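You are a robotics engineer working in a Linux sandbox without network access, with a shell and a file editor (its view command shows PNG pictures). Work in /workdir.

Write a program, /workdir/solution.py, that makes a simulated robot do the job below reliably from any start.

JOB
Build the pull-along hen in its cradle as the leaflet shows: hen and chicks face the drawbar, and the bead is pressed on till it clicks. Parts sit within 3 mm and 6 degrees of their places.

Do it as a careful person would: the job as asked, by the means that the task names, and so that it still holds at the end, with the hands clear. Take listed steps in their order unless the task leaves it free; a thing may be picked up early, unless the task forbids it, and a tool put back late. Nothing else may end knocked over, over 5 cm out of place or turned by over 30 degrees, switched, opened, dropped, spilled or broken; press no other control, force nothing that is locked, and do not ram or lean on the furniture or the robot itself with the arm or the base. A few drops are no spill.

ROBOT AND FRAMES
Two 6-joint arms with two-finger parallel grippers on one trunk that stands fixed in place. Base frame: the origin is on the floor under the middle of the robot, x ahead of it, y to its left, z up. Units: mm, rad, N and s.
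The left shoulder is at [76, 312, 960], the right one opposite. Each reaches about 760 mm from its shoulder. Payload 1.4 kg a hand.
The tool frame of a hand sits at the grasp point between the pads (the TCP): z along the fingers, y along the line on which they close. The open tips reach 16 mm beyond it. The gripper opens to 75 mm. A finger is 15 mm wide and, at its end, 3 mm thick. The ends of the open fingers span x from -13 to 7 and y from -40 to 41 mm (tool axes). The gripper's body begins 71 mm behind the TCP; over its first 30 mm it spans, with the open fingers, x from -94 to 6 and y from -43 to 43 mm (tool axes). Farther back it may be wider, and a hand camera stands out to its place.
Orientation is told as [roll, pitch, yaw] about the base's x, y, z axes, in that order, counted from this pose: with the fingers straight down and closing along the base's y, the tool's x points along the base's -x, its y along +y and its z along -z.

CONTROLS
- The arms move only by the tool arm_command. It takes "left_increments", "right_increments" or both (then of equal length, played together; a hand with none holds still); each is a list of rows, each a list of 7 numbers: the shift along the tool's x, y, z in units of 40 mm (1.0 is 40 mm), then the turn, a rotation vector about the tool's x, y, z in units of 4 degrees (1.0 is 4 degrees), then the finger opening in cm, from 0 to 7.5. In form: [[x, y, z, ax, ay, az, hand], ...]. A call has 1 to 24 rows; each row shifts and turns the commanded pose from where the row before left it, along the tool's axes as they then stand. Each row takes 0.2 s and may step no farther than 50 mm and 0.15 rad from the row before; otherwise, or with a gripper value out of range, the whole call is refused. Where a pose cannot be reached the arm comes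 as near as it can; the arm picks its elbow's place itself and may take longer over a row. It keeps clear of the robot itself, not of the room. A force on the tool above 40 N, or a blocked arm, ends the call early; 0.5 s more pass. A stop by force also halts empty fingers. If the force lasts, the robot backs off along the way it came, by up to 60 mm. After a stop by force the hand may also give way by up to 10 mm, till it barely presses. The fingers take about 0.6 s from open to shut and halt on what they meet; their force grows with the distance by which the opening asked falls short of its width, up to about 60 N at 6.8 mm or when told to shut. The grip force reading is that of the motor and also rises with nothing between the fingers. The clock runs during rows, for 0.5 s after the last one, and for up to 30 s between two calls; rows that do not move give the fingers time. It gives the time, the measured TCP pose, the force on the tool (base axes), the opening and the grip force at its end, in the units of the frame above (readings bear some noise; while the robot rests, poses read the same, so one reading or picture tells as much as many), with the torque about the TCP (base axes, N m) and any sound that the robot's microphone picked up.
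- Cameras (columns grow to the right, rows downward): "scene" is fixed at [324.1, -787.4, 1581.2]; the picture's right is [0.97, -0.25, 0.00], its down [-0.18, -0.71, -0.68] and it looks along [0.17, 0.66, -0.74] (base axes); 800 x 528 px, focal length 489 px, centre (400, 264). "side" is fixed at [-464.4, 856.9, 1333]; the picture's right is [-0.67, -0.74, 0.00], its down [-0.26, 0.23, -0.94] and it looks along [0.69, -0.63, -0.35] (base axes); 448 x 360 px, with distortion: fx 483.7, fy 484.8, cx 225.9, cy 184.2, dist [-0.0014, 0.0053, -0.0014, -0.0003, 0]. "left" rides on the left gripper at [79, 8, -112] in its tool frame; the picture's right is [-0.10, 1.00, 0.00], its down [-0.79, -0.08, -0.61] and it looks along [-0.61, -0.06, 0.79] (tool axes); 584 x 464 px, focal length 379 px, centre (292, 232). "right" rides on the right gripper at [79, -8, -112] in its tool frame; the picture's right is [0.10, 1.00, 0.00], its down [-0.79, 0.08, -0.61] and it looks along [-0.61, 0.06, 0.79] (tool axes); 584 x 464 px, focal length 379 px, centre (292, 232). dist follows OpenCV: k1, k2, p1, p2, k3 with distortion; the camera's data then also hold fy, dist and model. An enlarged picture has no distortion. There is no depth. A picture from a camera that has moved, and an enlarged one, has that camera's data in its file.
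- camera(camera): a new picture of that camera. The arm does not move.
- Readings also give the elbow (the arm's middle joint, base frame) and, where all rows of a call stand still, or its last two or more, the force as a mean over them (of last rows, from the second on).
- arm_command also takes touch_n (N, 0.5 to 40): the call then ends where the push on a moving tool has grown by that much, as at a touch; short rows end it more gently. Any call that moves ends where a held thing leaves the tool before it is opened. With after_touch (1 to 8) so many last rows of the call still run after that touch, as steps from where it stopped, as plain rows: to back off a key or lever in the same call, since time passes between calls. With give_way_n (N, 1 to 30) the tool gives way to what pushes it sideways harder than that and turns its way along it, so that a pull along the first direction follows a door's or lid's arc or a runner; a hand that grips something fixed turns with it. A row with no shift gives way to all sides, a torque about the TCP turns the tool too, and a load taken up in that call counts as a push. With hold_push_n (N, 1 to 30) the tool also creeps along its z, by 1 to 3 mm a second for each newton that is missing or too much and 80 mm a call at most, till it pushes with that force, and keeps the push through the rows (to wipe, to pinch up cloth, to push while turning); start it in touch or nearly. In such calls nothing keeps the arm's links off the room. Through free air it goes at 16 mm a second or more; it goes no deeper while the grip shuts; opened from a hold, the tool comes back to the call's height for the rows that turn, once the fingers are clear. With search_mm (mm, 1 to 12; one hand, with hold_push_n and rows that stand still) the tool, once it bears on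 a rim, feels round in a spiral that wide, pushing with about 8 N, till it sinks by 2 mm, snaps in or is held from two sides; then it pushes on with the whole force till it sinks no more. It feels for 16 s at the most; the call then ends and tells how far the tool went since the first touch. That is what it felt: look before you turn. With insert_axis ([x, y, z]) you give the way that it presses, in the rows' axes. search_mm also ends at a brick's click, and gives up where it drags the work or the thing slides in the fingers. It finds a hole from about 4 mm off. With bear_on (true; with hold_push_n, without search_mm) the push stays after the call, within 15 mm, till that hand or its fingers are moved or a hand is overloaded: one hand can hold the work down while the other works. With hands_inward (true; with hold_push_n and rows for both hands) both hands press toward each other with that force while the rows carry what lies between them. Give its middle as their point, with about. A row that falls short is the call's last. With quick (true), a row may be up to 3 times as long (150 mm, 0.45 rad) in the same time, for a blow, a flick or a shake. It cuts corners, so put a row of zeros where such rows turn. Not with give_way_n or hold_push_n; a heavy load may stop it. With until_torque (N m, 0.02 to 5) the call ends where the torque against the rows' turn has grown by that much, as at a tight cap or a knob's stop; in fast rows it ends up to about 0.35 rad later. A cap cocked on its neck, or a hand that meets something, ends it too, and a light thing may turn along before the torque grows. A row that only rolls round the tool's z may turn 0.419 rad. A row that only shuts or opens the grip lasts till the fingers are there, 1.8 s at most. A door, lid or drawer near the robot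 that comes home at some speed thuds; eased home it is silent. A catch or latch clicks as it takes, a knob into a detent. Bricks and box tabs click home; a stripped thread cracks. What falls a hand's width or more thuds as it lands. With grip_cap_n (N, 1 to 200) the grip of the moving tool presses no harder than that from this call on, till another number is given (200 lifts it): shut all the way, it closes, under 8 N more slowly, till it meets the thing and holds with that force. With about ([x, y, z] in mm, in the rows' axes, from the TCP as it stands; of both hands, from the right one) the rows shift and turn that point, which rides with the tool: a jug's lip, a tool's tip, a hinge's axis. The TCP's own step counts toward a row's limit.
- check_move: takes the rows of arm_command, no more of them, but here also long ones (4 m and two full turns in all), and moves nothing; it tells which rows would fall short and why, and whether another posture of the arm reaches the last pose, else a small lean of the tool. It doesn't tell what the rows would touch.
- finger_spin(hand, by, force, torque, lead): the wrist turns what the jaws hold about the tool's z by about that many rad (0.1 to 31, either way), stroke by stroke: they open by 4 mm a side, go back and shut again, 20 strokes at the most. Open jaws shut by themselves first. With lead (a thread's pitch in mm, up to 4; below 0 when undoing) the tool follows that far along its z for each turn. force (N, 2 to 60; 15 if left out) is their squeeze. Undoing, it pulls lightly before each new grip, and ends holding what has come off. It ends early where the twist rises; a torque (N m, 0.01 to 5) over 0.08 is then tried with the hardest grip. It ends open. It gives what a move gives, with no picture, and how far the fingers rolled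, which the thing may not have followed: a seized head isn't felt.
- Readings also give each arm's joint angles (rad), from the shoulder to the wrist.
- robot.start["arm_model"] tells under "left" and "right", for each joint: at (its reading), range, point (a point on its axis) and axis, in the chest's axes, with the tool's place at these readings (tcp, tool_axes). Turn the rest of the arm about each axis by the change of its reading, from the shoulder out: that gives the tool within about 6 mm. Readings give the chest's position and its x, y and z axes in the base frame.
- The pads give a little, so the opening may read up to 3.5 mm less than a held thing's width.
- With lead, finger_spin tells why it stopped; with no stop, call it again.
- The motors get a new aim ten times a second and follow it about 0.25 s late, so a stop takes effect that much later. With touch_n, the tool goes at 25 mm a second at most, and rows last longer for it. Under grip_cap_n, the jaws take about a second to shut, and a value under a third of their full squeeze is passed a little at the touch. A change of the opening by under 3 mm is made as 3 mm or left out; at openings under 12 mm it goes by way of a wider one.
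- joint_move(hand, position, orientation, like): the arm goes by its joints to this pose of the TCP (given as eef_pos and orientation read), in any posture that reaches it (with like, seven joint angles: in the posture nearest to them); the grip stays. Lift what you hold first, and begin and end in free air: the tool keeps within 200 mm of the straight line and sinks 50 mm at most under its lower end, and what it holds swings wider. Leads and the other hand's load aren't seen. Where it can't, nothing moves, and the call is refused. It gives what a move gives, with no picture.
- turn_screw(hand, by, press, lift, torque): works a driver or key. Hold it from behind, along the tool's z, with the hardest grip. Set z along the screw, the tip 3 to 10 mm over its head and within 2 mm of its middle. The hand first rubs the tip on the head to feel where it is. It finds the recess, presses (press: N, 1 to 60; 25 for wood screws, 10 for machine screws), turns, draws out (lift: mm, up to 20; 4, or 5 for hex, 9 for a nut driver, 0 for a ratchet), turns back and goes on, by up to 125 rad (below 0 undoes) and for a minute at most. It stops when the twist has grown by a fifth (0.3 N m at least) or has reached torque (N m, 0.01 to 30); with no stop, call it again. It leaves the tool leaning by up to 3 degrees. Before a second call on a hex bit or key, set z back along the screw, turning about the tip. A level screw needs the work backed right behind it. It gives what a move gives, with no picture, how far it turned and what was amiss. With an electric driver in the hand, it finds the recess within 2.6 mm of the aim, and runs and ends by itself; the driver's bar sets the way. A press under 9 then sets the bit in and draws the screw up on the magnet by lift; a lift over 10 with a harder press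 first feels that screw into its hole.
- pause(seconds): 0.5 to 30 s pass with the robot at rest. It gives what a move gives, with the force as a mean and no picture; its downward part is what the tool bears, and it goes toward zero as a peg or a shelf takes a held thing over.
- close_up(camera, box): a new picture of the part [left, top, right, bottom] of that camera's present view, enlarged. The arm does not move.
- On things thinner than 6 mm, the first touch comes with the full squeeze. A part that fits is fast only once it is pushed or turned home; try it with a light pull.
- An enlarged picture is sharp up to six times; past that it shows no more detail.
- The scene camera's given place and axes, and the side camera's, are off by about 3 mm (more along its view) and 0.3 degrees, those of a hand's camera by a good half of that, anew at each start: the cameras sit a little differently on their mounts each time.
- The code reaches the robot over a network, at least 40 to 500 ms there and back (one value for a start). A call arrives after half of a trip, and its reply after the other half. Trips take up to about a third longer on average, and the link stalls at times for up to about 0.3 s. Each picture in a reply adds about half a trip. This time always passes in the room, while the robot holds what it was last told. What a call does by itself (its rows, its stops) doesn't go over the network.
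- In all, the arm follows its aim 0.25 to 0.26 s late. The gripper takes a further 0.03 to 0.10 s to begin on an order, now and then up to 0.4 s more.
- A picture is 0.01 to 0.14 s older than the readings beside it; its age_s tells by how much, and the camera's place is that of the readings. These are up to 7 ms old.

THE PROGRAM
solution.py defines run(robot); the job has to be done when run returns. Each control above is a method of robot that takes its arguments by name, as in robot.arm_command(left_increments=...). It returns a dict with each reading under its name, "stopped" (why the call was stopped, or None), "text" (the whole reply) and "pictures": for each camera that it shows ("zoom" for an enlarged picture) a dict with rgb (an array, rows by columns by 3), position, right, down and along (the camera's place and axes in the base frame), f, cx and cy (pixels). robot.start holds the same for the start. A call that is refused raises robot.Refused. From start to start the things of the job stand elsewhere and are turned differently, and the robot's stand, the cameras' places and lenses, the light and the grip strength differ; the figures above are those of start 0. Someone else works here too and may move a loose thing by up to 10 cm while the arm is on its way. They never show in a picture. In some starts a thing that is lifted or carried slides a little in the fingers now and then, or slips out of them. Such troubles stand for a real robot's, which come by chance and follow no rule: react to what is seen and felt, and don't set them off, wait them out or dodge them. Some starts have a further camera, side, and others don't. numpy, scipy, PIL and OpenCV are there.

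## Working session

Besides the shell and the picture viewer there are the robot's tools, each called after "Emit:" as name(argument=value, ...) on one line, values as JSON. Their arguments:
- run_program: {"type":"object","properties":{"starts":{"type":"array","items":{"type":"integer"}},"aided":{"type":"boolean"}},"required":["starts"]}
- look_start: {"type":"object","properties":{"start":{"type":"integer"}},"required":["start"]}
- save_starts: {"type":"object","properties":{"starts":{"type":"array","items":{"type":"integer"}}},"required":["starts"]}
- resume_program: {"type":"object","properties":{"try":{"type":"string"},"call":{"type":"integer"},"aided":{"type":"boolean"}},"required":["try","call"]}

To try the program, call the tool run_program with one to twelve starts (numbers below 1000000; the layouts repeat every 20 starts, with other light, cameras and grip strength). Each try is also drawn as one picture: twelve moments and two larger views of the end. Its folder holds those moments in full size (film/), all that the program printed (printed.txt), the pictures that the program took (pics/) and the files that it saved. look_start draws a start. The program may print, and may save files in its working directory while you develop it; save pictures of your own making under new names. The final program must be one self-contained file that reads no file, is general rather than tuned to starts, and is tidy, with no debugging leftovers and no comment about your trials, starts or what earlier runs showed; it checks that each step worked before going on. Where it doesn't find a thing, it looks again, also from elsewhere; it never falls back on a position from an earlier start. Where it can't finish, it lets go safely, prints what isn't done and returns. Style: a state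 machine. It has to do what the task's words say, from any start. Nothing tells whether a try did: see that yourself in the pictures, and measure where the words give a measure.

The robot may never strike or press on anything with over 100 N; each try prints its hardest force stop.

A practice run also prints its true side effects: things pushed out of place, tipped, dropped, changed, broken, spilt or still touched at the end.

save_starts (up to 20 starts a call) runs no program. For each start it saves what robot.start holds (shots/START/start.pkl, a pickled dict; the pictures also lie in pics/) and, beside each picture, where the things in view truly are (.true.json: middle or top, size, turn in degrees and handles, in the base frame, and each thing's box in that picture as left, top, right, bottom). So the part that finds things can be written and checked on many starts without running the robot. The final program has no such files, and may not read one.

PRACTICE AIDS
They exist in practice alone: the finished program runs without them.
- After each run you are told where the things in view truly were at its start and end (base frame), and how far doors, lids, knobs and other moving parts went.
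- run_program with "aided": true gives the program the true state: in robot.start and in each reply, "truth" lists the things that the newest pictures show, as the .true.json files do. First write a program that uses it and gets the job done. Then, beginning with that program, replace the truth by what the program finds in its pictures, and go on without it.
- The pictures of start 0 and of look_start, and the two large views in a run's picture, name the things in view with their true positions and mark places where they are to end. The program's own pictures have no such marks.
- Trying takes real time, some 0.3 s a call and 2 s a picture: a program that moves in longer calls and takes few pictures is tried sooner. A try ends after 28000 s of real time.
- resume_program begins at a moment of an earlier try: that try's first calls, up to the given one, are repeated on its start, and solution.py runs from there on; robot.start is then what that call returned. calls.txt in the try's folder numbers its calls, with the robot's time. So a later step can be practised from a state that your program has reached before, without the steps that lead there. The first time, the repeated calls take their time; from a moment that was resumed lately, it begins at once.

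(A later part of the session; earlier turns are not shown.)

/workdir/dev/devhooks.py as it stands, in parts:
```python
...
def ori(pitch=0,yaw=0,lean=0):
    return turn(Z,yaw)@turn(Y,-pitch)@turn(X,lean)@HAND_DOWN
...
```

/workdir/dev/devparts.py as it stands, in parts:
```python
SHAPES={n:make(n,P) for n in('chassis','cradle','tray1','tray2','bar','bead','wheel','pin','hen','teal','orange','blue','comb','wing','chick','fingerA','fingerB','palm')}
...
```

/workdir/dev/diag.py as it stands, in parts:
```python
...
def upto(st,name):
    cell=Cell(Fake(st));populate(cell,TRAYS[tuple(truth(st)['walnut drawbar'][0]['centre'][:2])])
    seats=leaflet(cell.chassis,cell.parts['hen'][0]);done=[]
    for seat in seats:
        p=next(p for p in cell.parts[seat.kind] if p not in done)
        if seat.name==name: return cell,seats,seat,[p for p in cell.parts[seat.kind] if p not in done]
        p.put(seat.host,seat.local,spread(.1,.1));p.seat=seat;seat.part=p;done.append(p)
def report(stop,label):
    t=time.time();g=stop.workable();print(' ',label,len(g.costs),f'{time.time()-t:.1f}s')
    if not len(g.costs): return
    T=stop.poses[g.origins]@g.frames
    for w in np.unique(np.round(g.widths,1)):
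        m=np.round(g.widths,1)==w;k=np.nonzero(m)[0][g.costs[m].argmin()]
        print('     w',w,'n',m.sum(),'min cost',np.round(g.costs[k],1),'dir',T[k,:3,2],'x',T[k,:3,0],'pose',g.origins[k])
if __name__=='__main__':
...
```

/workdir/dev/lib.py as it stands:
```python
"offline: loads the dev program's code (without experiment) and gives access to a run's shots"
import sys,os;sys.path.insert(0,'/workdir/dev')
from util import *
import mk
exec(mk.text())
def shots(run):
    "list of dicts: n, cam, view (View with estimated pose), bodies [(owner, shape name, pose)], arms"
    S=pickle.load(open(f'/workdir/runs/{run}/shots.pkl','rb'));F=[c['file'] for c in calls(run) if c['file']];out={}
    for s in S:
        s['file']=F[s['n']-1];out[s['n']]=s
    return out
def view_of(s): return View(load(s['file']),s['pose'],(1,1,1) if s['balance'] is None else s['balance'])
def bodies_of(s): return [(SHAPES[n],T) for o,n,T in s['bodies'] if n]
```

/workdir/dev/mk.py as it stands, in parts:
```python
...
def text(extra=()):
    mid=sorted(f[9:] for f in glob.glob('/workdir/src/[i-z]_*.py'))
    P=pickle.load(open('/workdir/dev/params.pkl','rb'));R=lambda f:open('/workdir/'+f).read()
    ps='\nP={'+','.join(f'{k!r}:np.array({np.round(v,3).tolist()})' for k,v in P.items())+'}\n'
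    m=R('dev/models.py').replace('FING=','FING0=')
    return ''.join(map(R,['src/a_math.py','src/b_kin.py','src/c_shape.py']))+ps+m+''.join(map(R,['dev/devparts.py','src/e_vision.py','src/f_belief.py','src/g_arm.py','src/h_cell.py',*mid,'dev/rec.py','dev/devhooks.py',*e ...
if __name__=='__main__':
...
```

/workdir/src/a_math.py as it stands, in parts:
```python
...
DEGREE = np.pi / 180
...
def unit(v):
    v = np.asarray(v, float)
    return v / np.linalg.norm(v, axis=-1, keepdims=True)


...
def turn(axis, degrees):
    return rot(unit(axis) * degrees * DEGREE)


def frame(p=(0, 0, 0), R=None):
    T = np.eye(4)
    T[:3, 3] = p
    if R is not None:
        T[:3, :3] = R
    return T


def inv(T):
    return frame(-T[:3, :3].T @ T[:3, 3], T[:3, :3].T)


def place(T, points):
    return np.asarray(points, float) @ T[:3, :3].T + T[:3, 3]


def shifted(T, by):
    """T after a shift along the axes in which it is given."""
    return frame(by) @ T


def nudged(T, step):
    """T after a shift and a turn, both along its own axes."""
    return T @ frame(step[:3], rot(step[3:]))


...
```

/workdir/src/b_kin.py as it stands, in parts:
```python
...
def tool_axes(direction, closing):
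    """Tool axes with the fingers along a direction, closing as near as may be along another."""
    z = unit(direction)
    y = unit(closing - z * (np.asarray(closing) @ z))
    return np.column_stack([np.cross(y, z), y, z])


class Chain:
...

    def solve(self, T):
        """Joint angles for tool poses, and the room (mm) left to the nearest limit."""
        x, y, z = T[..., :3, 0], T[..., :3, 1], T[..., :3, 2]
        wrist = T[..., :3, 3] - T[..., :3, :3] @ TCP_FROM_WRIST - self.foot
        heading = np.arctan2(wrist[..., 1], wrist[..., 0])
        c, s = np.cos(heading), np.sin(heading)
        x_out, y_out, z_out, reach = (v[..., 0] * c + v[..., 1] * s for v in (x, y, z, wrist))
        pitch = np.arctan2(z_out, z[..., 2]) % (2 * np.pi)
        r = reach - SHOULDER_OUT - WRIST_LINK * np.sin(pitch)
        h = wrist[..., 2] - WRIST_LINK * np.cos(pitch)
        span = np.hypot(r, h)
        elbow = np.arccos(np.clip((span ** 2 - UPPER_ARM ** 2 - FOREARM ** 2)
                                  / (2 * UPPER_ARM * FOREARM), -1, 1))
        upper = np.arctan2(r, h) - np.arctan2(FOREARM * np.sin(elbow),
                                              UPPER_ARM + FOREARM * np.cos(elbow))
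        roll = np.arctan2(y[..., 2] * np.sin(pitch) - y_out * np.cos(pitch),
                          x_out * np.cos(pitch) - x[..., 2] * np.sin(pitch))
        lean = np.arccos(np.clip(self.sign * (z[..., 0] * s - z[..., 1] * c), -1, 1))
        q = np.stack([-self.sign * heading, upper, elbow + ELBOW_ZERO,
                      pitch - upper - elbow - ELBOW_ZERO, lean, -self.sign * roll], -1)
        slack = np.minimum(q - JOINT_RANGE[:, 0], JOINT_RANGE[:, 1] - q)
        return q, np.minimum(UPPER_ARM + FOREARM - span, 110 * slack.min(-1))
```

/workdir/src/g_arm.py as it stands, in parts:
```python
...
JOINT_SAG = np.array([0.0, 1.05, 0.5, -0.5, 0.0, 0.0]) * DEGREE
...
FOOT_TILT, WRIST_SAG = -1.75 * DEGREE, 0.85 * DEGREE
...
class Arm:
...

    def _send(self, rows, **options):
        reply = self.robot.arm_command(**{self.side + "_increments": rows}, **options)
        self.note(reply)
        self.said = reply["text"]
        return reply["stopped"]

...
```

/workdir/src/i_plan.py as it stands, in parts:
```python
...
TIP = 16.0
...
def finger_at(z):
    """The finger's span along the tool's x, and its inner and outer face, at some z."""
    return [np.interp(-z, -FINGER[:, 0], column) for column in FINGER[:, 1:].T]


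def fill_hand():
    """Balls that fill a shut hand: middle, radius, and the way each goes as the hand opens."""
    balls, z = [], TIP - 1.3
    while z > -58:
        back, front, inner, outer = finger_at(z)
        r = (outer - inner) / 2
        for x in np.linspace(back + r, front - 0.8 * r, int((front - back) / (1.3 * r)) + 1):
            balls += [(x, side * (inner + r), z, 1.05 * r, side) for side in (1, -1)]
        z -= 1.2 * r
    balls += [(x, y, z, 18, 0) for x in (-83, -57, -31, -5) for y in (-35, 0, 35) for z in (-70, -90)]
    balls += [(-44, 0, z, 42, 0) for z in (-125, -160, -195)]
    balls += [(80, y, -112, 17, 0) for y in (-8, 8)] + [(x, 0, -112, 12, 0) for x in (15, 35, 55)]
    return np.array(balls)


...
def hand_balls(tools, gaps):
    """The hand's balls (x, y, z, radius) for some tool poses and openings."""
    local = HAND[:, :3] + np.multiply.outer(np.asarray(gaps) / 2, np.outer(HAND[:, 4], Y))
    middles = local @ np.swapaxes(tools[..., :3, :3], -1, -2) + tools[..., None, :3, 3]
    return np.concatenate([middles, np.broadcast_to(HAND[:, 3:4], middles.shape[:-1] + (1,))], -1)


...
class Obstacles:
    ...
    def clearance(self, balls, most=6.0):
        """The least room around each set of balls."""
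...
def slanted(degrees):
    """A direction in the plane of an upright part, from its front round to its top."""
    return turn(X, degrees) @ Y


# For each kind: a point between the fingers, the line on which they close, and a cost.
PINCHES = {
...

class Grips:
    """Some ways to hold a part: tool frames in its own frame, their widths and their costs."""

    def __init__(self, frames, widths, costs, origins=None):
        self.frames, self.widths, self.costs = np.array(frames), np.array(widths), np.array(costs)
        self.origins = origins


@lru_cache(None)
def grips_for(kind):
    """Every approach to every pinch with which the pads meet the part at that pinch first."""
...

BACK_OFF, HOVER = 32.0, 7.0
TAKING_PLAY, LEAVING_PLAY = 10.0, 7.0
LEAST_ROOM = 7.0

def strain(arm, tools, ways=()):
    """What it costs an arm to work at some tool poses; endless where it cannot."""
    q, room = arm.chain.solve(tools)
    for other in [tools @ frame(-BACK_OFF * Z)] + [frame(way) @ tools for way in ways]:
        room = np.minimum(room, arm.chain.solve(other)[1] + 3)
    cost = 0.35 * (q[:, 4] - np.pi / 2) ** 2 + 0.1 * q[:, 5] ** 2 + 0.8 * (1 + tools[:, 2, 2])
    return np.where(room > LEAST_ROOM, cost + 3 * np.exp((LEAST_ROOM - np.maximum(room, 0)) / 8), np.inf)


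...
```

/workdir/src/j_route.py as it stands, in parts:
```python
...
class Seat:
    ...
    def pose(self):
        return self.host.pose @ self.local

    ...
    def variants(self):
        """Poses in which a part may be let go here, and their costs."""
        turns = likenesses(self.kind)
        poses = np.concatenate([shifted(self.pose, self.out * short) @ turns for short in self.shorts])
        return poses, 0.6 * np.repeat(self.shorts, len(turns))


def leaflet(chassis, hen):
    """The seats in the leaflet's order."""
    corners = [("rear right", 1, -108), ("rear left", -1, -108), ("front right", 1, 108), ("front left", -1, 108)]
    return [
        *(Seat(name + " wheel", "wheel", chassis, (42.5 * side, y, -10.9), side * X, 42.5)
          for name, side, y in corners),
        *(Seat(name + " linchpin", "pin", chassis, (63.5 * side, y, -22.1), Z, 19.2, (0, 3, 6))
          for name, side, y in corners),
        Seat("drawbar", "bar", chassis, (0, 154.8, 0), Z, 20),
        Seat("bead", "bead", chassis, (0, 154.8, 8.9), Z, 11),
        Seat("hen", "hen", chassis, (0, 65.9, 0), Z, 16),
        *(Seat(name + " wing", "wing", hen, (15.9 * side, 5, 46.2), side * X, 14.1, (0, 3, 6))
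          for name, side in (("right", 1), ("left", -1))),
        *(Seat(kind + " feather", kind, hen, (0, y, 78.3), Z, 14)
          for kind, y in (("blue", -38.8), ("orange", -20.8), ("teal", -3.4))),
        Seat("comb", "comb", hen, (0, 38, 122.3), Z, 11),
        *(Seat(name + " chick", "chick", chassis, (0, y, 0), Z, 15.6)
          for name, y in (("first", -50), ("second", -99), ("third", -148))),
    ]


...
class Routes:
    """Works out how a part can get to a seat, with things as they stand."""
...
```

```bash
cd /workdir && python3 - <<'E'
s=open('src/i_plan.py').read()
s=s.replace("    balls += [(x, y, z, 18, 0) for x in (-83, -57, -31, -5) for y in (-35, 0, 35) for z in (-70, -90)]\n",
"""    balls += [(x, y, -80, 11, 0) for x in np.linspace(-85, -4, 6) for y in np.linspace(-34, 34, 5)]
    balls += [(x, y, -90, 16, 0) for x in (-80, -44, -9) for y in (-29, 0, 29)]
""").replace("while z > -58:","while z > -62:")
open('src/i_plan.py','w').write(s)
s=open('src/j_route.py').read()
s=s.replace("side * X, 42.5)\n","side * X, 42.5, (0, 1.5, 4, 7))\n")
open('src/j_route.py','w').write(s)
E
cd dev; python3 why.py 0 'front right wheel' 'right wing'; python3 diag.py 0 'front right wheel' 'right wing'
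```

```text
front right wheel
  left
   w 56 pose 168 cost 6.2 dir [ 0.31 -0.9  -0.29] x [-0.95 -0.29 -0.1 ] tcp [597.  18. 789.] room -0.4 check 3 cradle1 ball [  1.   9. -30.   7.] at [576.  86. 769.]
   w 56 pose 210 cost 5.2 dir [ 0.74 -0.   -0.67] x [-0.67 -0.   -0.74] tcp [595.   8. 793.] room -0.8 check 4 chassis0 ball [  80.    8. -112.   17.] at [483.  16. 809.]
   w 56 pose 89 cost 3.6 dir [ 0.59 -0.17 -0.79] x [-0.81 -0.12 -0.57] tcp [585.  10. 795.] room -3.1 check 0 chassis0 ball [ 0.  4. -9.  4.] at [580.  46. 795.]
   w 56 pose 87 cost 3.4 dir [ 0.5  -0.35 -0.79] x [-0.87 -0.2  -0.46] tcp [584.  12. 795.] room -4.9 check 0 chassis0 ball [  2.   7. -23.   6.] at [570.  55. 796.]
   w 56 pose 234 cost 5.2 dir [ 0.5  -0.51 -0.7 ] x [-0.87 -0.29 -0.4 ] tcp [594.  14. 794.] room -5.3 check 0 chassis0 ball [  0.  11. -38.   9.] at [574.  67. 796.]
   w 56 pose 62 cost 1.6 dir [ 0.91  0.08 -0.4 ] x [-0.41  0.19 -0.89] tcp [587.   7. 790.] room -5.5 check 4 chassis0 ball [  0. -11. -38.   9.] at [577. -33. 797.]
  right
   w 56 pose 180 cost 6.2 dir [ 0.74  0.   -0.67] x [-0.67  0.   -0.74] tcp [593.   8. 793.] room -0.8 check 5 chassis0 ball [  80.    8. -112.   17.] at [506.  16. 809.]
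   w 56 pose 184 cost 6.1 dir [ 0.59  0.33 -0.74] x [-0.81  0.24 -0.54] tcp [597.   4. 794.] room -4.6 check 0 chassis0 ball [  1.  -9. -30.   7.] at [578. -42. 799.]
   w 56 pose 187 cost 5.9 dir [ 0.5   0.51 -0.7 ] x [-0.87  0.29 -0.4 ] tcp [594.   2. 794.] room -5.5 check 0 chassis0 ball [  0. -11. -38.   9.] at [574. -51. 796.]
   w 56 pose 62 cost 1.5 dir [ 0.91  0.08 -0.4 ] x [-0.41  0.19 -0.89] tcp [587.   7. 790.] room -5.5 check 4 chassis0 ball [  0. -11. -38.   9.] at [577. -33. 797.]
   w 56 pose 6 cost 0.9 dir [ 0.5   0.51 -0.7 ] x [-0.87  0.29 -0.4 ] tcp [587.   2. 794.] room -6.1 check 1 chassis0 ball [  0. -11. -38.   9.] at [567. -48. 798.]
   w 56 pose 158 cost 2.9 dir [ 0.74  0.5  -0.45] x [-0.67  0.55 -0.5 ] tcp [594.   5. 789.] room -9.0 check 0 chassis0 ball [-29. -15. -60.  12.] at [569. -72. 795.]
right wing
  left
   w 34 pose 1 cost 5.5 dir [-0.   -0.99 -0.12] x [-1.  0.  0.] tcp [566. -25. 842.] room -5.1 check 0 wheel6 ball [-29.  11. -38.   9.] at [595.  17. 816.]
   w 59 pose 0 cost 0.9 dir [ 0.99 -0.02 -0.1 ] x [-0.1  -0.16 -0.98] tcp [555. -30. 852.] room -6.2 check 5 hen12 ball [-19.  11. -38.   9.] at [540.  13. 868.]
   w 35 pose 0 cost 1.3 dir [ 1.  0. -0.] x [-0.    0.98 -0.17] tcp [555. -22. 843.] room -6.3 check 5 hen12 ball [-19.  11. -38.   9.] at [538. -37. 873.]
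   w 10 pose 2 cost 6.0 dir [ 0.   -0.98 -0.21] x [ 0.    0.21 -0.98] tcp [572.  -1. 854.] room -6.5 check 1 hen12 ball [-49. -11. -38.   9.] at [557.  26. 909.]
   w 35 pose 2 cost 5.1 dir [ 0.99 -0.1   0.02] x [ 0.1   0.98 -0.17] tcp [561. -21. 842.] room -6.5 check 5 hen12 ball [-39. -11. -38.   9.] at [540. -60. 821.]
   w 59 pose 1 cost 5.7 dir [0.99 0.02 0.1 ] x [ 0.1  -0.16 -0.98] tcp [558. -30. 849.] room -6.6 check 5 hen12 ball [-10. -11. -38.   9.] at [540. -68. 861.]
  right
   w 35 pose 2 cost 6.4 dir [ 0.1   0.98 -0.17] x [-0.99  0.1  -0.02] tcp [570. -34. 845.] room -2.8 check 1 hen12 ball [  0. -11. -38.   9.] at [566. -76. 824.]
   w 10 pose 0 cost 1.3 dir [ 0.    0.91 -0.41] x [ 0.   -0.41 -0.91] tcp [566. -58. 854.] room -5.1 check 4 hen12 ball [  0.  11. -38.   9.] at [562. -93. 870.]
   w 10 pose 0 cost 3.0 dir [ 0.    0.81 -0.59] x [ 0.   -0.59 -0.81] tcp [566. -57. 856.] room -5.4 check 2 hen12 ball [  2.   7. -23.   6.] at [550. -87. 876.]
   w 10 pose 0 cost 1.9 dir [ 0.    0.87 -0.5 ] x [ 0.   -0.5  -0.87] tcp [566. -20. 855.] room -6.0 check 4 hen12 ball [  0.  11. -38.   9.] at [562. -53. 873.]
   w 59 pose 0 cost 0.9 dir [ 0.99 -0.02 -0.1 ] x [-0.1  -0.16 -0.98] tcp [555. -30. 852.] room -6.2 check 5 hen12 ball [-19.  11. -38.   9.] at [540.  13. 868.]
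   w 10 pose 2 cost 6.1 dir [ 0.    0.87 -0.5 ] x [ 0.   -0.5  -0.87] tcp [572. -57. 855.] room -6.3 check 1 hen12 ball [  0.  11. -38.   9.] at [557. -91. 874.]
front right wheel
  left take 96 0.5s
     w 56.0 n 96 min cost 0.5 dir [ 0.56  0.19 -0.81] x [-0.77 -0.26 -0.59] pose 1
  left put 0 1.0s
  right take 0 0.0s
  right put 0 1.1s
right wing
  left take 0 0.0s
  left put 0 0.1s
  right take 172 0.3s
     w 10.0 n 170 min cost 0.4 dir [-0. -0. -1.] x [ 0.16  0.99 -0.  ] pose 0
     w 58.8 n 2 min cost 5.7 dir [-0.02 -0.15 -0.99] x [-0.99  0.16  0.  ] pose 0
  right put 0 0.1s
```

```bash
cd /workdir && python3 - <<'E'
s=open('src/i_plan.py').read()
i=s.index('# For each kind: a point between');j=s.index('class Grips')
s=s[:i]+'''# For each kind: a point between the pads, the line on which they close, and a cost.
PINCHES = {
    "wheel": [((x, 0, 0), Y, 0.25 * abs(x)) for x in (0, 2, 4)] + [((0, 0, 21), X, 1.5)],
    "pin": [((0, 0, 27), Y, 0), ((0, 0, 30), Y, 0.5)],
    "bar": [((0, y, 5.5), X, cost) for y, cost in ((8, 0.3), (19, 0), (32, 0.3))],
    "bead": [((0, 0, 12.5), Y, 0)],
    "hen": [((0, y, z), X, 0) for y, z in ((40, 106), (-20, 66), (18, 72), (44, 60), (-46, 62))]
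           + [((x, 5, 46.5), Y, 2) for x in (-19, 19)] + [((0, 45, 105.3), Y, 5)],
    "wing": [((0, y, z), X, 0) for y, z in ((4, 10), (17, 9), (-18, 7), (2, -11), (20, -5), (-14, -5))]
            + [((x, y, z), slanted(a), cost + 0.2 * abs(x)) for x in (-3, 0, 3) for y, z, a, cost in (
                (-0.6, 8, -9, 1.5), (7.5, -1, 79.5, 1), (6, 1, 105, 1), (14, -3, 66, 1))],
    "teal": [((0, -2, 44), X, 0), ((0, -1, 26), X, 0.3), ((0, -1, 10), X, 0.5), ((0, -2, 39.4), Y, 1)],
    "orange": [((0, -12, 44), X, 0), ((0, -4, 26), X, 0.3), ((0, -1, 10), X, 0.5),
               ((0, -9.5, 37.4), slanted(21), 1)],
    "blue": [((0, -19, 32), X, 0), ((0, -7, 19), X, 0.3), ((0, -2, 6), X, 0.5),
             ((0, -12, 26), slanted(50), 1), ((0, -8, 20), slanted(33), 1.5)],
    "comb": [((0, 0.4, 13), X, 0), ((0, 0.4, 9.5), Y, 1.5)],
    "chick": [((0, 7.5, 36), X, 0), ((0, 0, 15), X, 0), ((0, 0, 15.5), Y, 2), ((0, 1, 30), slanted(10), 3)],
}
GRIP_DEPTHS = ((4.5, 0.8), (8.0, 0.0), (13.0, 0.2))


'''+s[j:]
i=s.index('@lru_cache(None)\ndef grips_for');j=s.index('@lru_cache(None)\ndef likenesses')
s=s[:i]+'''def pad_contacts(points):
    """Where closing fingers meet points given in the tool's axes, and how far from opposite.

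    None where a finger would only catch them with its edge or its root.
    """
    x, y, z = points[points[:, 2] < TIP + 0.7].T
    back, front, inner, _ = finger_at(z)
    within = np.minimum(TIP - z, np.minimum(x - back, front - x))
    faces, patches = [], []
    for side in (1, -1):
        height = np.where(within > -0.7, side * y - inner, -np.inf)
        faces.append(side * height.max())
        patches.append(np.c_[x, z][(height > height.max() - 0.6) & (within > 1.5) & (z > TIP - 32)])
    if len(patches[0]) and len(patches[1]):
        return faces, np.arctan2(cKDTree(patches[0]).query(patches[1])[0].min(), faces[0] - faces[1]) / DEGREE
    return None


@lru_cache(None)
def grips_for(kind):
    """Every approach to every pinch with which the pads get a fair hold."""
    shape, found = SHAPES[kind], []
    for point, closing, cost in PINCHES[kind]:
        start = unit(np.cross(closing, Y if abs(closing[0]) > 0.5 else X))
        for angle, side, (depth, extra) in itertools.product(range(0, 360, 6), (1, -1), GRIP_DEPTHS):
            axes = tool_axes(turn(closing, angle) @ start, side * closing)
            tool = frame(point, axes) @ frame([-0.7 * np.mean(finger_at(TIP - depth)[:2]), 0, depth - TIP])
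            x, _, z = place(inv(tool), shape.sparse).T
            if np.any((z < -60) & (x > -100) & ((x < 12) | (z < -90))):
                continue
            contacts = pad_contacts(place(inv(tool), shape.cloud))
            if contacts and contacts[1] < 27:
                (high, low), skew = contacts
                found.append((tool @ frame([0, (high + low) / 2, 0]), high - low,
                              cost + extra + max(skew - 5, 0) / 7))
    return Grips(*zip(*found))


'''+s[j:]
s=s.replace("q, room = arm.chain.solve(tools)\n    for other","q, room = arm.reach(tools)\n    for other").replace("np.minimum(room, arm.chain.solve(other)[1] + 3)","np.minimum(room, arm.reach(other)[1] + 5)")
open('src/i_plan.py','w').write(s)

s=open('src/b_kin.py').read()
s=s.replace('''    def solve(self, T):
        """Joint angles for tool poses, and the room (mm) left to the nearest limit."""''','''    def solve(self, T, zeros=0.0):
        """Joint angles for tool poses, and the room (mm) left to the nearest limit."""''').replace("lean, -self.sign * roll], -1)\n","lean, -self.sign * roll], -1) - zeros\n")
open('src/b_kin.py','w').write(s)
s=open('src/g_arm.py').read()
s=s.replace('''    def _send(self''','''    def reach(self, tools):
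        """The same, more roughly, for many poses at once."""
        x = self.belief.x[self.index]
        foot = frame(self.chain.foot)
        lean = nudged(foot, x[24:30] + [0, 0, 0, 0, FOOT_TILT, 0]) @ inv(foot)
        return self.chain.solve(inv(lean) @ tools, x[6:12] + JOINT_SAG)

    def _send(self''')
open('src/g_arm.py','w').write(s)
s=open('src/j_route.py').read()
s=s.replace("(0, 1.5, 4, 7))","(0, 1.5, 6, 14))").replace("0.6 * np.repeat(self.shorts, len(turns))","np.repeat(1.2 * np.sqrt(self.shorts), len(turns))")
open('src/j_route.py','w').write(s)
E
grep -n "columns\[:, 28\]" src/g_arm.py; cd dev; python3 - <<'E'
from diag import *
t=time.time()
for k in PINCHES:
    g=grips_for(k);print(k,len(g.costs),np.unique(g.widths.round()),f'{time.time()-t:.1f}')
cell,seats,seat,parts=upto(0,'hen');a=cell.arms['right']
for T in(frame([560,-30,850],ori(30,10)),frame([570,-34,845],tool_axes([0,.98,-.17],[0,.17,.98])),frame([570,-34,845],tool_axes([0,.98,-.17],[0,-.17,-.98]))):
    print(a.solve(T),a.reach(T),a.chain.solve(T))
E
python3 diag.py 0 'front right wheel' 'right wing' 'left wing'
```

```text
54:        twist = columns[:, 24:] @ x[24:] + columns[:, 28] * FOOT_TILT
wheel 1378 [14. 23. 24. 56.] 0.5
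pin 720 [13.] 0.6
bar 1080 [24. 25. 26. 27.] 0.9
bead 360 [23.] 1.0
hen 1327 [ 21.  33.  48.  49.  53.  54. 112. 113. 114. 115. 116. 131.] 2.3
wing 5715 [10. 34. 35. 36. 37. 38. 39. 40. 41. 59. 60.] 3.8
teal 1440 [10. 21.] 4.2
orange 1379 [10. 21. 22.] 4.5
blue 1363 [10. 20. 21. 22.] 4.9
comb 720 [10. 38.] 5.0
chick 1362 [14. 39. 40. 44. 45. 46. 47.] 5.4
(array([0.52, 0.99, 0.93, 0.74, 1.73, 0.31]), np.float64(30.00328827563908)) (array([0.52, 0.99, 0.92, 0.74, 1.73, 0.31]), np.float64(30.586148305251413)) (array([0.52, 0.98, 0.93, 0.73, 1.74, 0.3 ]), np.float64(30.53036153556343))
(array([0.18, 1.35, 0.87, 0.11, 0.24, 0.84]), np.float64(4.049145822818333)) (array([0.18, 1.35, 0.87, 0.11, 0.25, 0.84]), np.float64(5.131507835648455)) (array([0.18, 1.34, 0.87, 0.13, 0.25, 0.82]), np.float64(5.482089153850248))
(array([ 0.22,  1.02,  1.6 , -0.38,  0.26, -2.21]), np.float64(-16.71733505414341)) (array([ 0.22,  1.02,  1.6 , -0.38,  0.27, -2.21]), np.float64(-16.74418474491265)) (array([ 0.22,  1.01,  1.6 , -0.36,  0.27, -2.23]), np.float64(-19.146124687371426))
front right wheel
  left take 96 0.5s
     w 56.0 n 96 min cost 0.5 dir [ 0.56  0.19 -0.81] x [-0.77 -0.26 -0.59] pose 1
  left put 4 0.7s
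     w 56.0 n 4 min cost 10.2 dir [ 0.31 -0.9  -0.29] x [-0.95 -0.29 -0.1 ] pose 138
  right take 0 0.0s
  right put 0 0.8s
right wing
  left take 0 0.0s
  left put 0 0.4s
  right take 178 0.4s
     w 10.0 n 172 min cost 0.4 dir [-0. -0. -1.] x [ 0.16  0.99 -0.  ] pose 0
     w 59.2 n 6 min cost 5.2 dir [-0.02 -0.15 -0.99] x [-0.99  0.16  0.  ] pose 0
  right put 0 0.5s
left wing
  left take 0 0.0s
  left put 214 0.5s
     w 33.7 n 1 min cost 10.0 dir [ 0.21 -0.94 -0.25] x [0.98 0.2  0.05] pose 2
     w 33.8 n 2 min cost 9.7 dir [ 0.31 -0.92 -0.25] x [0.95 0.3  0.08] pose 2
     w 34.0 n 3 min cost 8.0 dir [ 0.21 -0.94 -0.25] x [0.98 0.2  0.05] pose 2
     w 34.1 n 4 min cost 7.5 dir [ 0.31 -0.92 -0.25] x [0.95 0.3  0.08] pose 2
     w 34.2 n 36 min cost 4.6 dir [ 1. -0. -0.] x [0.   0.97 0.26] pose 0
     w 34.3 n 53 min cost 6.1 dir [ 1. -0. -0.] x [0.   0.97 0.26] pose 1
     w 34.4 n 1 min cost 7.1 dir [0.98 0.2  0.05] x [-0.21  0.94  0.25] pose 2
     w 34.7 n 1 min cost 8.4 dir [0.98 0.2  0.05] x [-0.21  0.94  0.25] pose 2
     w 34.8 n 1 min cost 8.8 dir [0.95 0.3  0.08] x [-0.31  0.92  0.25] pose 1
     w 35.7 n 13 min cost 4.4 dir [ 1.  0. -0.] x [-0.    0.98 -0.18] pose 0
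     w 35.8 n 17 min cost 4.9 dir [ 0.98  0.2  -0.04] x [-0.21  0.96 -0.18] pose 0
     w 35.9 n 8 min cost 5.9 dir [ 0.95  0.3  -0.06] x [-0.31  0.94 -0.17] pose 0
     w 37.8 n 1 min cost 5.8 dir [ 0.99 -0.1   0.04] x [ 0.1   0.91 -0.4 ] pose 0
     w 38.5 n 1 min cost 6.3 dir [ 1. -0.  0.] x [ 0.    0.91 -0.41] pose 1
     w 38.9 n 1 min cost 6.5 dir [ 0.99  0.1  -0.04] x [-0.1   0.91 -0.4 ] pose 1
     w 39.0 n 2 min cost 8.5 dir [ 0.99 -0.1   0.04] x [ 0.1   0.91 -0.4 ] pose 2
     w 39.2 n 1 min cost 7.2 dir [ 1. -0.  0.] x [ 0.    0.91 -0.41] pose 2
     w 40.4 n 1 min cost 10.9 dir [ 0.91  0.37 -0.17] x [-0.41  0.83 -0.37] pose 2
     w 40.5 n 2 min cost 10.8 dir [ 0.95  0.28 -0.13] x [-0.31  0.87 -0.39] pose 2
     w 40.6 n 7 min cost 8.6 dir [ 0.95  0.28 -0.13] x [-0.31  0.87 -0.39] pose 2
     w 40.7 n 5 min cost 8.9 dir [ 0.87  0.46 -0.2 ] x [-0.5   0.79 -0.35] pose 0
     w 59.3 n 6 min cost 6.0 dir [ 0.74 -0.1  -0.66] x [-0.67 -0.12 -0.73] pose 1
     w 59.4 n 14 min cost 4.5 dir [ 0.98 -0.03 -0.21] x [-0.21 -0.15 -0.97] pose 0
     w 59.5 n 10 min cost 4.5 dir [ 0.74 -0.1  -0.66] x [-0.67 -0.12 -0.73] pose 0
     w 59.6 n 23 min cost 5.2 dir [ 0.74 -0.1  -0.66] x [-0.67 -0.12 -0.73] pose 1
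  right take 148 0.4s
     w 10.0 n 144 min cost 0.4 dir [-0. -0. -1.] x [ 0.16  0.99 -0.  ] pose 0
     w 59.2 n 4 min cost 6.2 dir [ 0.08 -0.17 -0.98] x [-0.98  0.14 -0.1 ] pose 0
  right put 153 0.6s
     w 34.2 n 4 min cost 7.4 dir [ 0.98 -0.2  -0.05] x [0.21 0.94 0.25] pose 0
     w 34.3 n 16 min cost 8.0 dir [ 0.99 -0.1  -0.03] x [-0.1  -0.96 -0.26] pose 2
     w 35.2 n 2 min cost 8.6 dir [ 0.21  0.96 -0.18] x [ 0.98 -0.2   0.04] pose 2
     w 35.4 n 1 min cost 8.9 dir [ 0.74  0.66 -0.12] x [-0.67  0.73 -0.14] pose 2
     w 35.5 n 5 min cost 7.2 dir [ 0.21  0.96 -0.18] x [ 0.98 -0.2   0.04] pose 2
     w 35.6 n 9 min cost 6.5 dir [ 0.41  0.9  -0.17] x [ 0.91 -0.4   0.07] pose 2
     w 35.7 n 13 min cost 6.3 dir [ 0.74  0.66 -0.12] x [-0.67  0.73 -0.14] pose 2
     w 35.8 n 6 min cost 6.1 dir [ 0.74  0.66 -0.12] x [-0.67  0.73 -0.14] pose 1
     w 35.9 n 6 min cost 5.4 dir [ 0.74  0.66 -0.12] x [-0.67  0.73 -0.14] pose 0
     w 37.9 n 1 min cost 10.1 dir [ 0.95  0.28 -0.13] x [ 0.31 -0.87  0.39] pose 2
     w 38.3 n 1 min cost 7.0 dir [ 0.87  0.46 -0.2 ] x [ 0.5  -0.79  0.35] pose 2
     w 38.4 n 1 min cost 7.0 dir [ 0.87  0.46 -0.2 ] x [ 0.5  -0.79  0.35] pose 2
     w 38.7 n 1 min cost 10.6 dir [ 0.87  0.46 -0.2 ] x [ 0.5  -0.79  0.35] pose 2
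     w 40.1 n 1 min cost 14.6 dir [ 0.5   0.79 -0.35] x [ 0.87 -0.46  0.2 ] pose 2
     w 40.2 n 1 min cost 10.4 dir [ 0.74  0.61 -0.27] x [-0.67  0.68 -0.3 ] pose 2
     w 40.3 n 1 min cost 11.4 dir [ 0.5   0.79 -0.35] x [ 0.87 -0.46  0.2 ] pose 2
     w 40.4 n 4 min cost 8.1 dir [ 0.74  0.61 -0.27] x [-0.67  0.68 -0.3 ] pose 2
     w 40.5 n 4 min cost 7.3 dir [ 0.74  0.61 -0.27] x [-0.67  0.68 -0.3 ] pose 2
     w 40.6 n 15 min cost 7.1 dir [ 0.74  0.61 -0.27] x [-0.67  0.68 -0.3 ] pose 1
     w 40.7 n 8 min cost 6.4 dir [ 0.74  0.61 -0.27] x [-0.67  0.68 -0.3 ] pose 0
     w 59.3 n 6 min cost 6.0 dir [ 0.74 -0.1  -0.66] x [-0.67 -0.12 -0.73] pose 1
     w 59.4 n 14 min cost 4.5 dir [ 0.98 -0.03 -0.21] x [-0.21 -0.15 -0.97] pose 0
     w 59.5 n 10 min cost 4.5 dir [ 0.74 -0.1  -0.66] x [-0.67 -0.12 -0.73] pose 0
     w 59.6 n 23 min cost 5.2 dir [ 0.74 -0.1  -0.66] x [-0.67 -0.12 -0.73] pose 1
```

```bash
cd /workdir/dev; cat > t1.py <<'E'
from diag import *
cell,seats,seat,parts=upto(0,'front right wheel');R=Routes(cell,parts[0],.4);a=cell.arms['left']
for pitch in(24,30,36,42,48):
  for lean in(0,-10,-20,-30):
    ax=turn(X,lean)@ori(pitch);G=frame([2,0,0],ax)@frame([.7,0,-10,]);T=seat.pose@G
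    cl=[min(R.obstacles.clearance(hand_balls(np.array([shifted(T,X*(s+w))]),np.array([g])))[0] for w in(0,10,20,30,40,49.5-s) if s+w<50 for g in ((54,63) if w==0 else (54,))) for s in(0,6,14,20)]
    print(pitch,lean,'reach seat/hover',np.round([a.reach(shifted(T,X*w))[1] for w in(0,14,47)]),'clear',np.round(cl,1))
cell,seats,seat,parts=upto(0,'right wing');R=Routes(cell,parts[0],.4)
for h,sg,pz in(('right',1,((10.5,7.5,-1),(24,14,-3),(30,16,-4))),('left',-1,((15,6,1),(22,6,1)))):
  a=cell.arms[h]
  for b,y,z in pz:
    for yaw in(-6,0,6):
        d=turn(Z,yaw*-sg)@[0,sg*np.cos(b*DEGREE),-np.sin(b*DEGREE)];ax=tool_axes(d,Z)
        if ax[0,0]>0: ax=tool_axes(d,-Z)
        G=frame([2,y,z],ax)@frame([0,0,-10]);T=seat.pose@G
        cl=[[R.obstacles.clearance(hand_balls(np.array([shifted(T,X*s)@frame(-bk*Z)]),np.array([g])))[0] for g,bk in((35,0),(42,0),(42,20))] for s in(0,6)]
        print(h,b,yaw,'reach',np.round([a.reach(shifted(T,X*w)@frame(-bk*Z))[1] for w,bk in((3,0),(20,0),(3,30))]),'clear',np.round(cl,1).tolist())
E
python3 t1.py
```

```text
24 0 reach seat/hover [-23. -35. -64.] clear [2.1 6.  6.  6. ]
24 -10 reach seat/hover [ -2. -15. -44.] clear [-0.3  4.6  6.   6. ]
24 -20 reach seat/hover [ 17.   4. -26.] clear [-3.9  1.   6.   6. ]
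24 -30 reach seat/hover [35. 22. -9.] clear [-6.4 -3.5  3.1  6. ]
30 0 reach seat/hover [ -1. -12. -40.] clear [0.4 5.5 6.  6. ]
30 -10 reach seat/hover [ 20.   8. -21.] clear [-2.6  2.3  6.   6. ]
30 -20 reach seat/hover [40. 27. -3.] clear [-3.9 -2.3  4.1  6. ]
30 -30 reach seat/hover [57. 44. 13.] clear [-6.  -6.7 -1.7  2.8]
36 0 reach seat/hover [ 22.  10. -18.] clear [-1.1  3.5  6.   6. ]
36 -10 reach seat/hover [42. 30.  1.] clear [-3.1 -0.6  5.4  6. ]
36 -20 reach seat/hover [61. 48. 19.] clear [-5.1 -5.   0.   4.6]
36 -30 reach seat/hover [78. 65. 34.] clear [-6.4 -5.3 -5.5 -1.9]
42 0 reach seat/hover [43. 31.  4.] clear [-3.   1.1  6.   6. ]
42 -10 reach seat/hover [62. 50. 22.] clear [-3.7 -3.6  1.9  6. ]
42 -20 reach seat/hover [80. 68. 38.] clear [-4.7 -4.7 -4.1 -0. ]
42 -30 reach seat/hover [96. 83. 53.] clear [-6.3 -6.7 -5.6 -5.1]
48 0 reach seat/hover [63. 52. 24.] clear [-2.5 -1.9 -1.9 -1.9]
48 -10 reach seat/hover [81. 69. 41.] clear [-5.8 -4.3 -1.8 -1.8]
48 -20 reach seat/hover [98. 86. 57.] clear [-7.2 -6.2 -6.1 -4. ]
48 -30 reach seat/hover [112. 100.  70.] clear [-8.8 -8.8 -9.2 -9.2]
right 10.5 -6 reach [-16. -34. -31.] clear [[-0.1, -0.2, 1.9], [5.7, 5.6, 6.0]]
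right 10.5 0 reach [6. 6. 3.] clear [[-0.8, -0.9, -0.5], [5.2, 5.0, 5.5]]
right 10.5 6 reach [15. 15. 11.] clear [[-5.8, -5.8, -4.4], [-0.7, -0.5, -0.4]]
right 24 -6 reach [-31. -49. -37.] clear [[-0.5, -0.5, 1.1], [5.3, 5.1, 6.0]]
right 24 0 reach [  0. -17.  -1.] clear [[-1.4, -1.3, -0.8], [4.5, 4.5, 5.2]]
right 24 6 reach [28. 11. 31.] clear [[-7.8, -7.3, -7.5], [-2.7, -2.2, -2.1]]
right 30 -6 reach [-36. -53. -40.] clear [[-0.6, -1.1, 0.7], [4.5, 4.9, 6.0]]
right 30 0 reach [ -8. -25.  -8.] clear [[-1.5, -1.2, -0.8], [4.3, 4.6, 5.2]]
right 30 6 reach [18.  1. 21.] clear [[-8.4, -9.0, -5.8], [-3.4, -3.3, -1.8]]
left 15 -6 reach [-18. -36. -24.] clear [[-0.1, -0.2, 1.6], [5.6, 5.5, 6.0]]
left 15 0 reach [13. -4. 15.] clear [[-0.8, -1.3, -0.5], [5.1, 4.5, 5.4]]
left 15 6 reach [28. 22. 23.] clear [[-7.2, -8.7, -5.1], [-2.2, -3.3, -0.3]]
left 22 -6 reach [-29. -47. -33.] clear [[-0.5, -0.7, 1.1], [5.3, 5.2, 6.0]]
left 22 0 reach [  1. -16.   2.] clear [[-1.2, -1.6, -0.8], [4.6, 4.4, 5.2]]
left 22 6 reach [27. 10. 33.] clear [[-5.3, -5.8, -5.3], [-0.0, -0.2, 0.5]]
```

```bash
cd /workdir && python3 - <<'E'
s=open('src/i_plan.py').read()
s=s.replace('''[((x, 0, 0), Y, 0.25 * abs(x)) for x in (0, 2, 4)] + [((0, 0, 21), X, 1.5)],''','''[((0, 0, 0), Y, 0), ((3, 0, 2), Y, 0.5), ((3, 0, 6), Y, 1.2), ((0, 0, 21), X, 1.5)],''')
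s=s.replace("GRIP_DEPTHS = ((4.5, 0.8), (8.0, 0.0), (13.0, 0.2))","GRIP_DEPTHS = ((5.0, 0.6), (10.0, 0.0))").replace("range(0, 360, 6), (1, -1)","range(0, 360, 3), (1, -1)")
s=s.replace("BACK_OFF, HOVER = 32.0, 7.0","BACK_OFF, HOVER = 30.0, 5.0").replace("LEAST_ROOM = 7.0","LEAST_ROOM = 4.0").replace("3 * np.exp((LEAST_ROOM - np.maximum(room, 0)) / 8)","4 * np.exp((LEAST_ROOM - np.maximum(room, 0)) / 8)")
s=s.replace("for x in (-3, 0, 3) for y, z, a, cost","for x in (-2.5, 0, 2.5) for y, z, a, cost").replace(", (14, -3, 66, 1))]",")]")
open('src/i_plan.py','w').write(s)
s=open('dev/diag.py').read()
s=s.replace("np.unique(np.round(g.widths,1))","np.unique(np.round(g.widths/4))").replace("m=np.round(g.widths,1)==w","m=np.round(g.widths/4)==w").replace("print('     w',w,","print('     w',g.widths[k].round(1),")
open('dev/diag.py','w').write(s)
E
cd dev; python3 diag.py 0 'front right wheel' 'right wing' 'left wing'
```

```text
front right wheel
  left take 177 0.7s
     w 56.0 n 177 min cost 0.9 dir [ 0.52  0.17 -0.84] x [-0.8  -0.27 -0.54] pose 31
  left put 1 1.0s
     w 56.0 n 1 min cost 10.6 dir [ 0.26 -0.92 -0.3 ] x [-0.97 -0.25 -0.08] pose 108
  right take 0 0.0s
  right put 0 1.1s
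right wing
  left take 0 0.0s
  left put 1 0.5s
     w 34.1 n 1 min cost 11.8 dir [ 0.05 -0.96 -0.26] x [-1.   -0.05 -0.01] pose 2
  right take 272 0.5s
     w 10.0 n 144 min cost 0.9 dir [ 0.01  0.05 -1.  ] x [0.16 0.99 0.05] pose 0
     w 10.0 n 121 min cost 1.0 dir [-0.08 -0.49 -0.87] x [-0.13 -0.86  0.5 ] pose 0
     w 59.2 n 7 min cost 6.0 dir [-0.02 -0.15 -0.99] x [-0.99  0.16  0.  ] pose 0
  right put 5 0.6s
     w 35.3 n 5 min cost 9.5 dir [ 0.    0.98 -0.18] x [-1.  0.  0.] pose 2
left wing
  left take 0 0.0s
  left put 337 0.7s
     w 33.9 n 8 min cost 7.9 dir [ 0.31 -0.92 -0.25] x [0.95 0.3  0.08] pose 2
     w 35.7 n 241 min cost 4.5 dir [ 1.  0. -0.] x [-0.    0.98 -0.18] pose 0
     w 59.4 n 88 min cost 4.8 dir [ 1.   -0.01 -0.05] x [-0.05 -0.16 -0.99] pose 0
  right take 231 0.5s
     w 10.0 n 132 min cost 0.9 dir [-0. -0. -1.] x [ 0.16  0.99 -0.  ] pose 0
     w 10.0 n 96 min cost 1.0 dir [-0. -0. -1.] x [ 0.16  0.99 -0.  ] pose 0
     w 59.2 n 3 min cost 6.6 dir [ 0.03 -0.16 -0.99] x [-0.99  0.15 -0.05] pose 0
  right put 209 0.7s
     w 35.9 n 125 min cost 5.4 dir [ 0.71  0.7  -0.13] x [-0.71  0.7  -0.13] pose 0
     w 59.4 n 84 min cost 4.8 dir [ 0.99 -0.02 -0.1 ] x [-0.1  -0.16 -0.98] pose 0
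```

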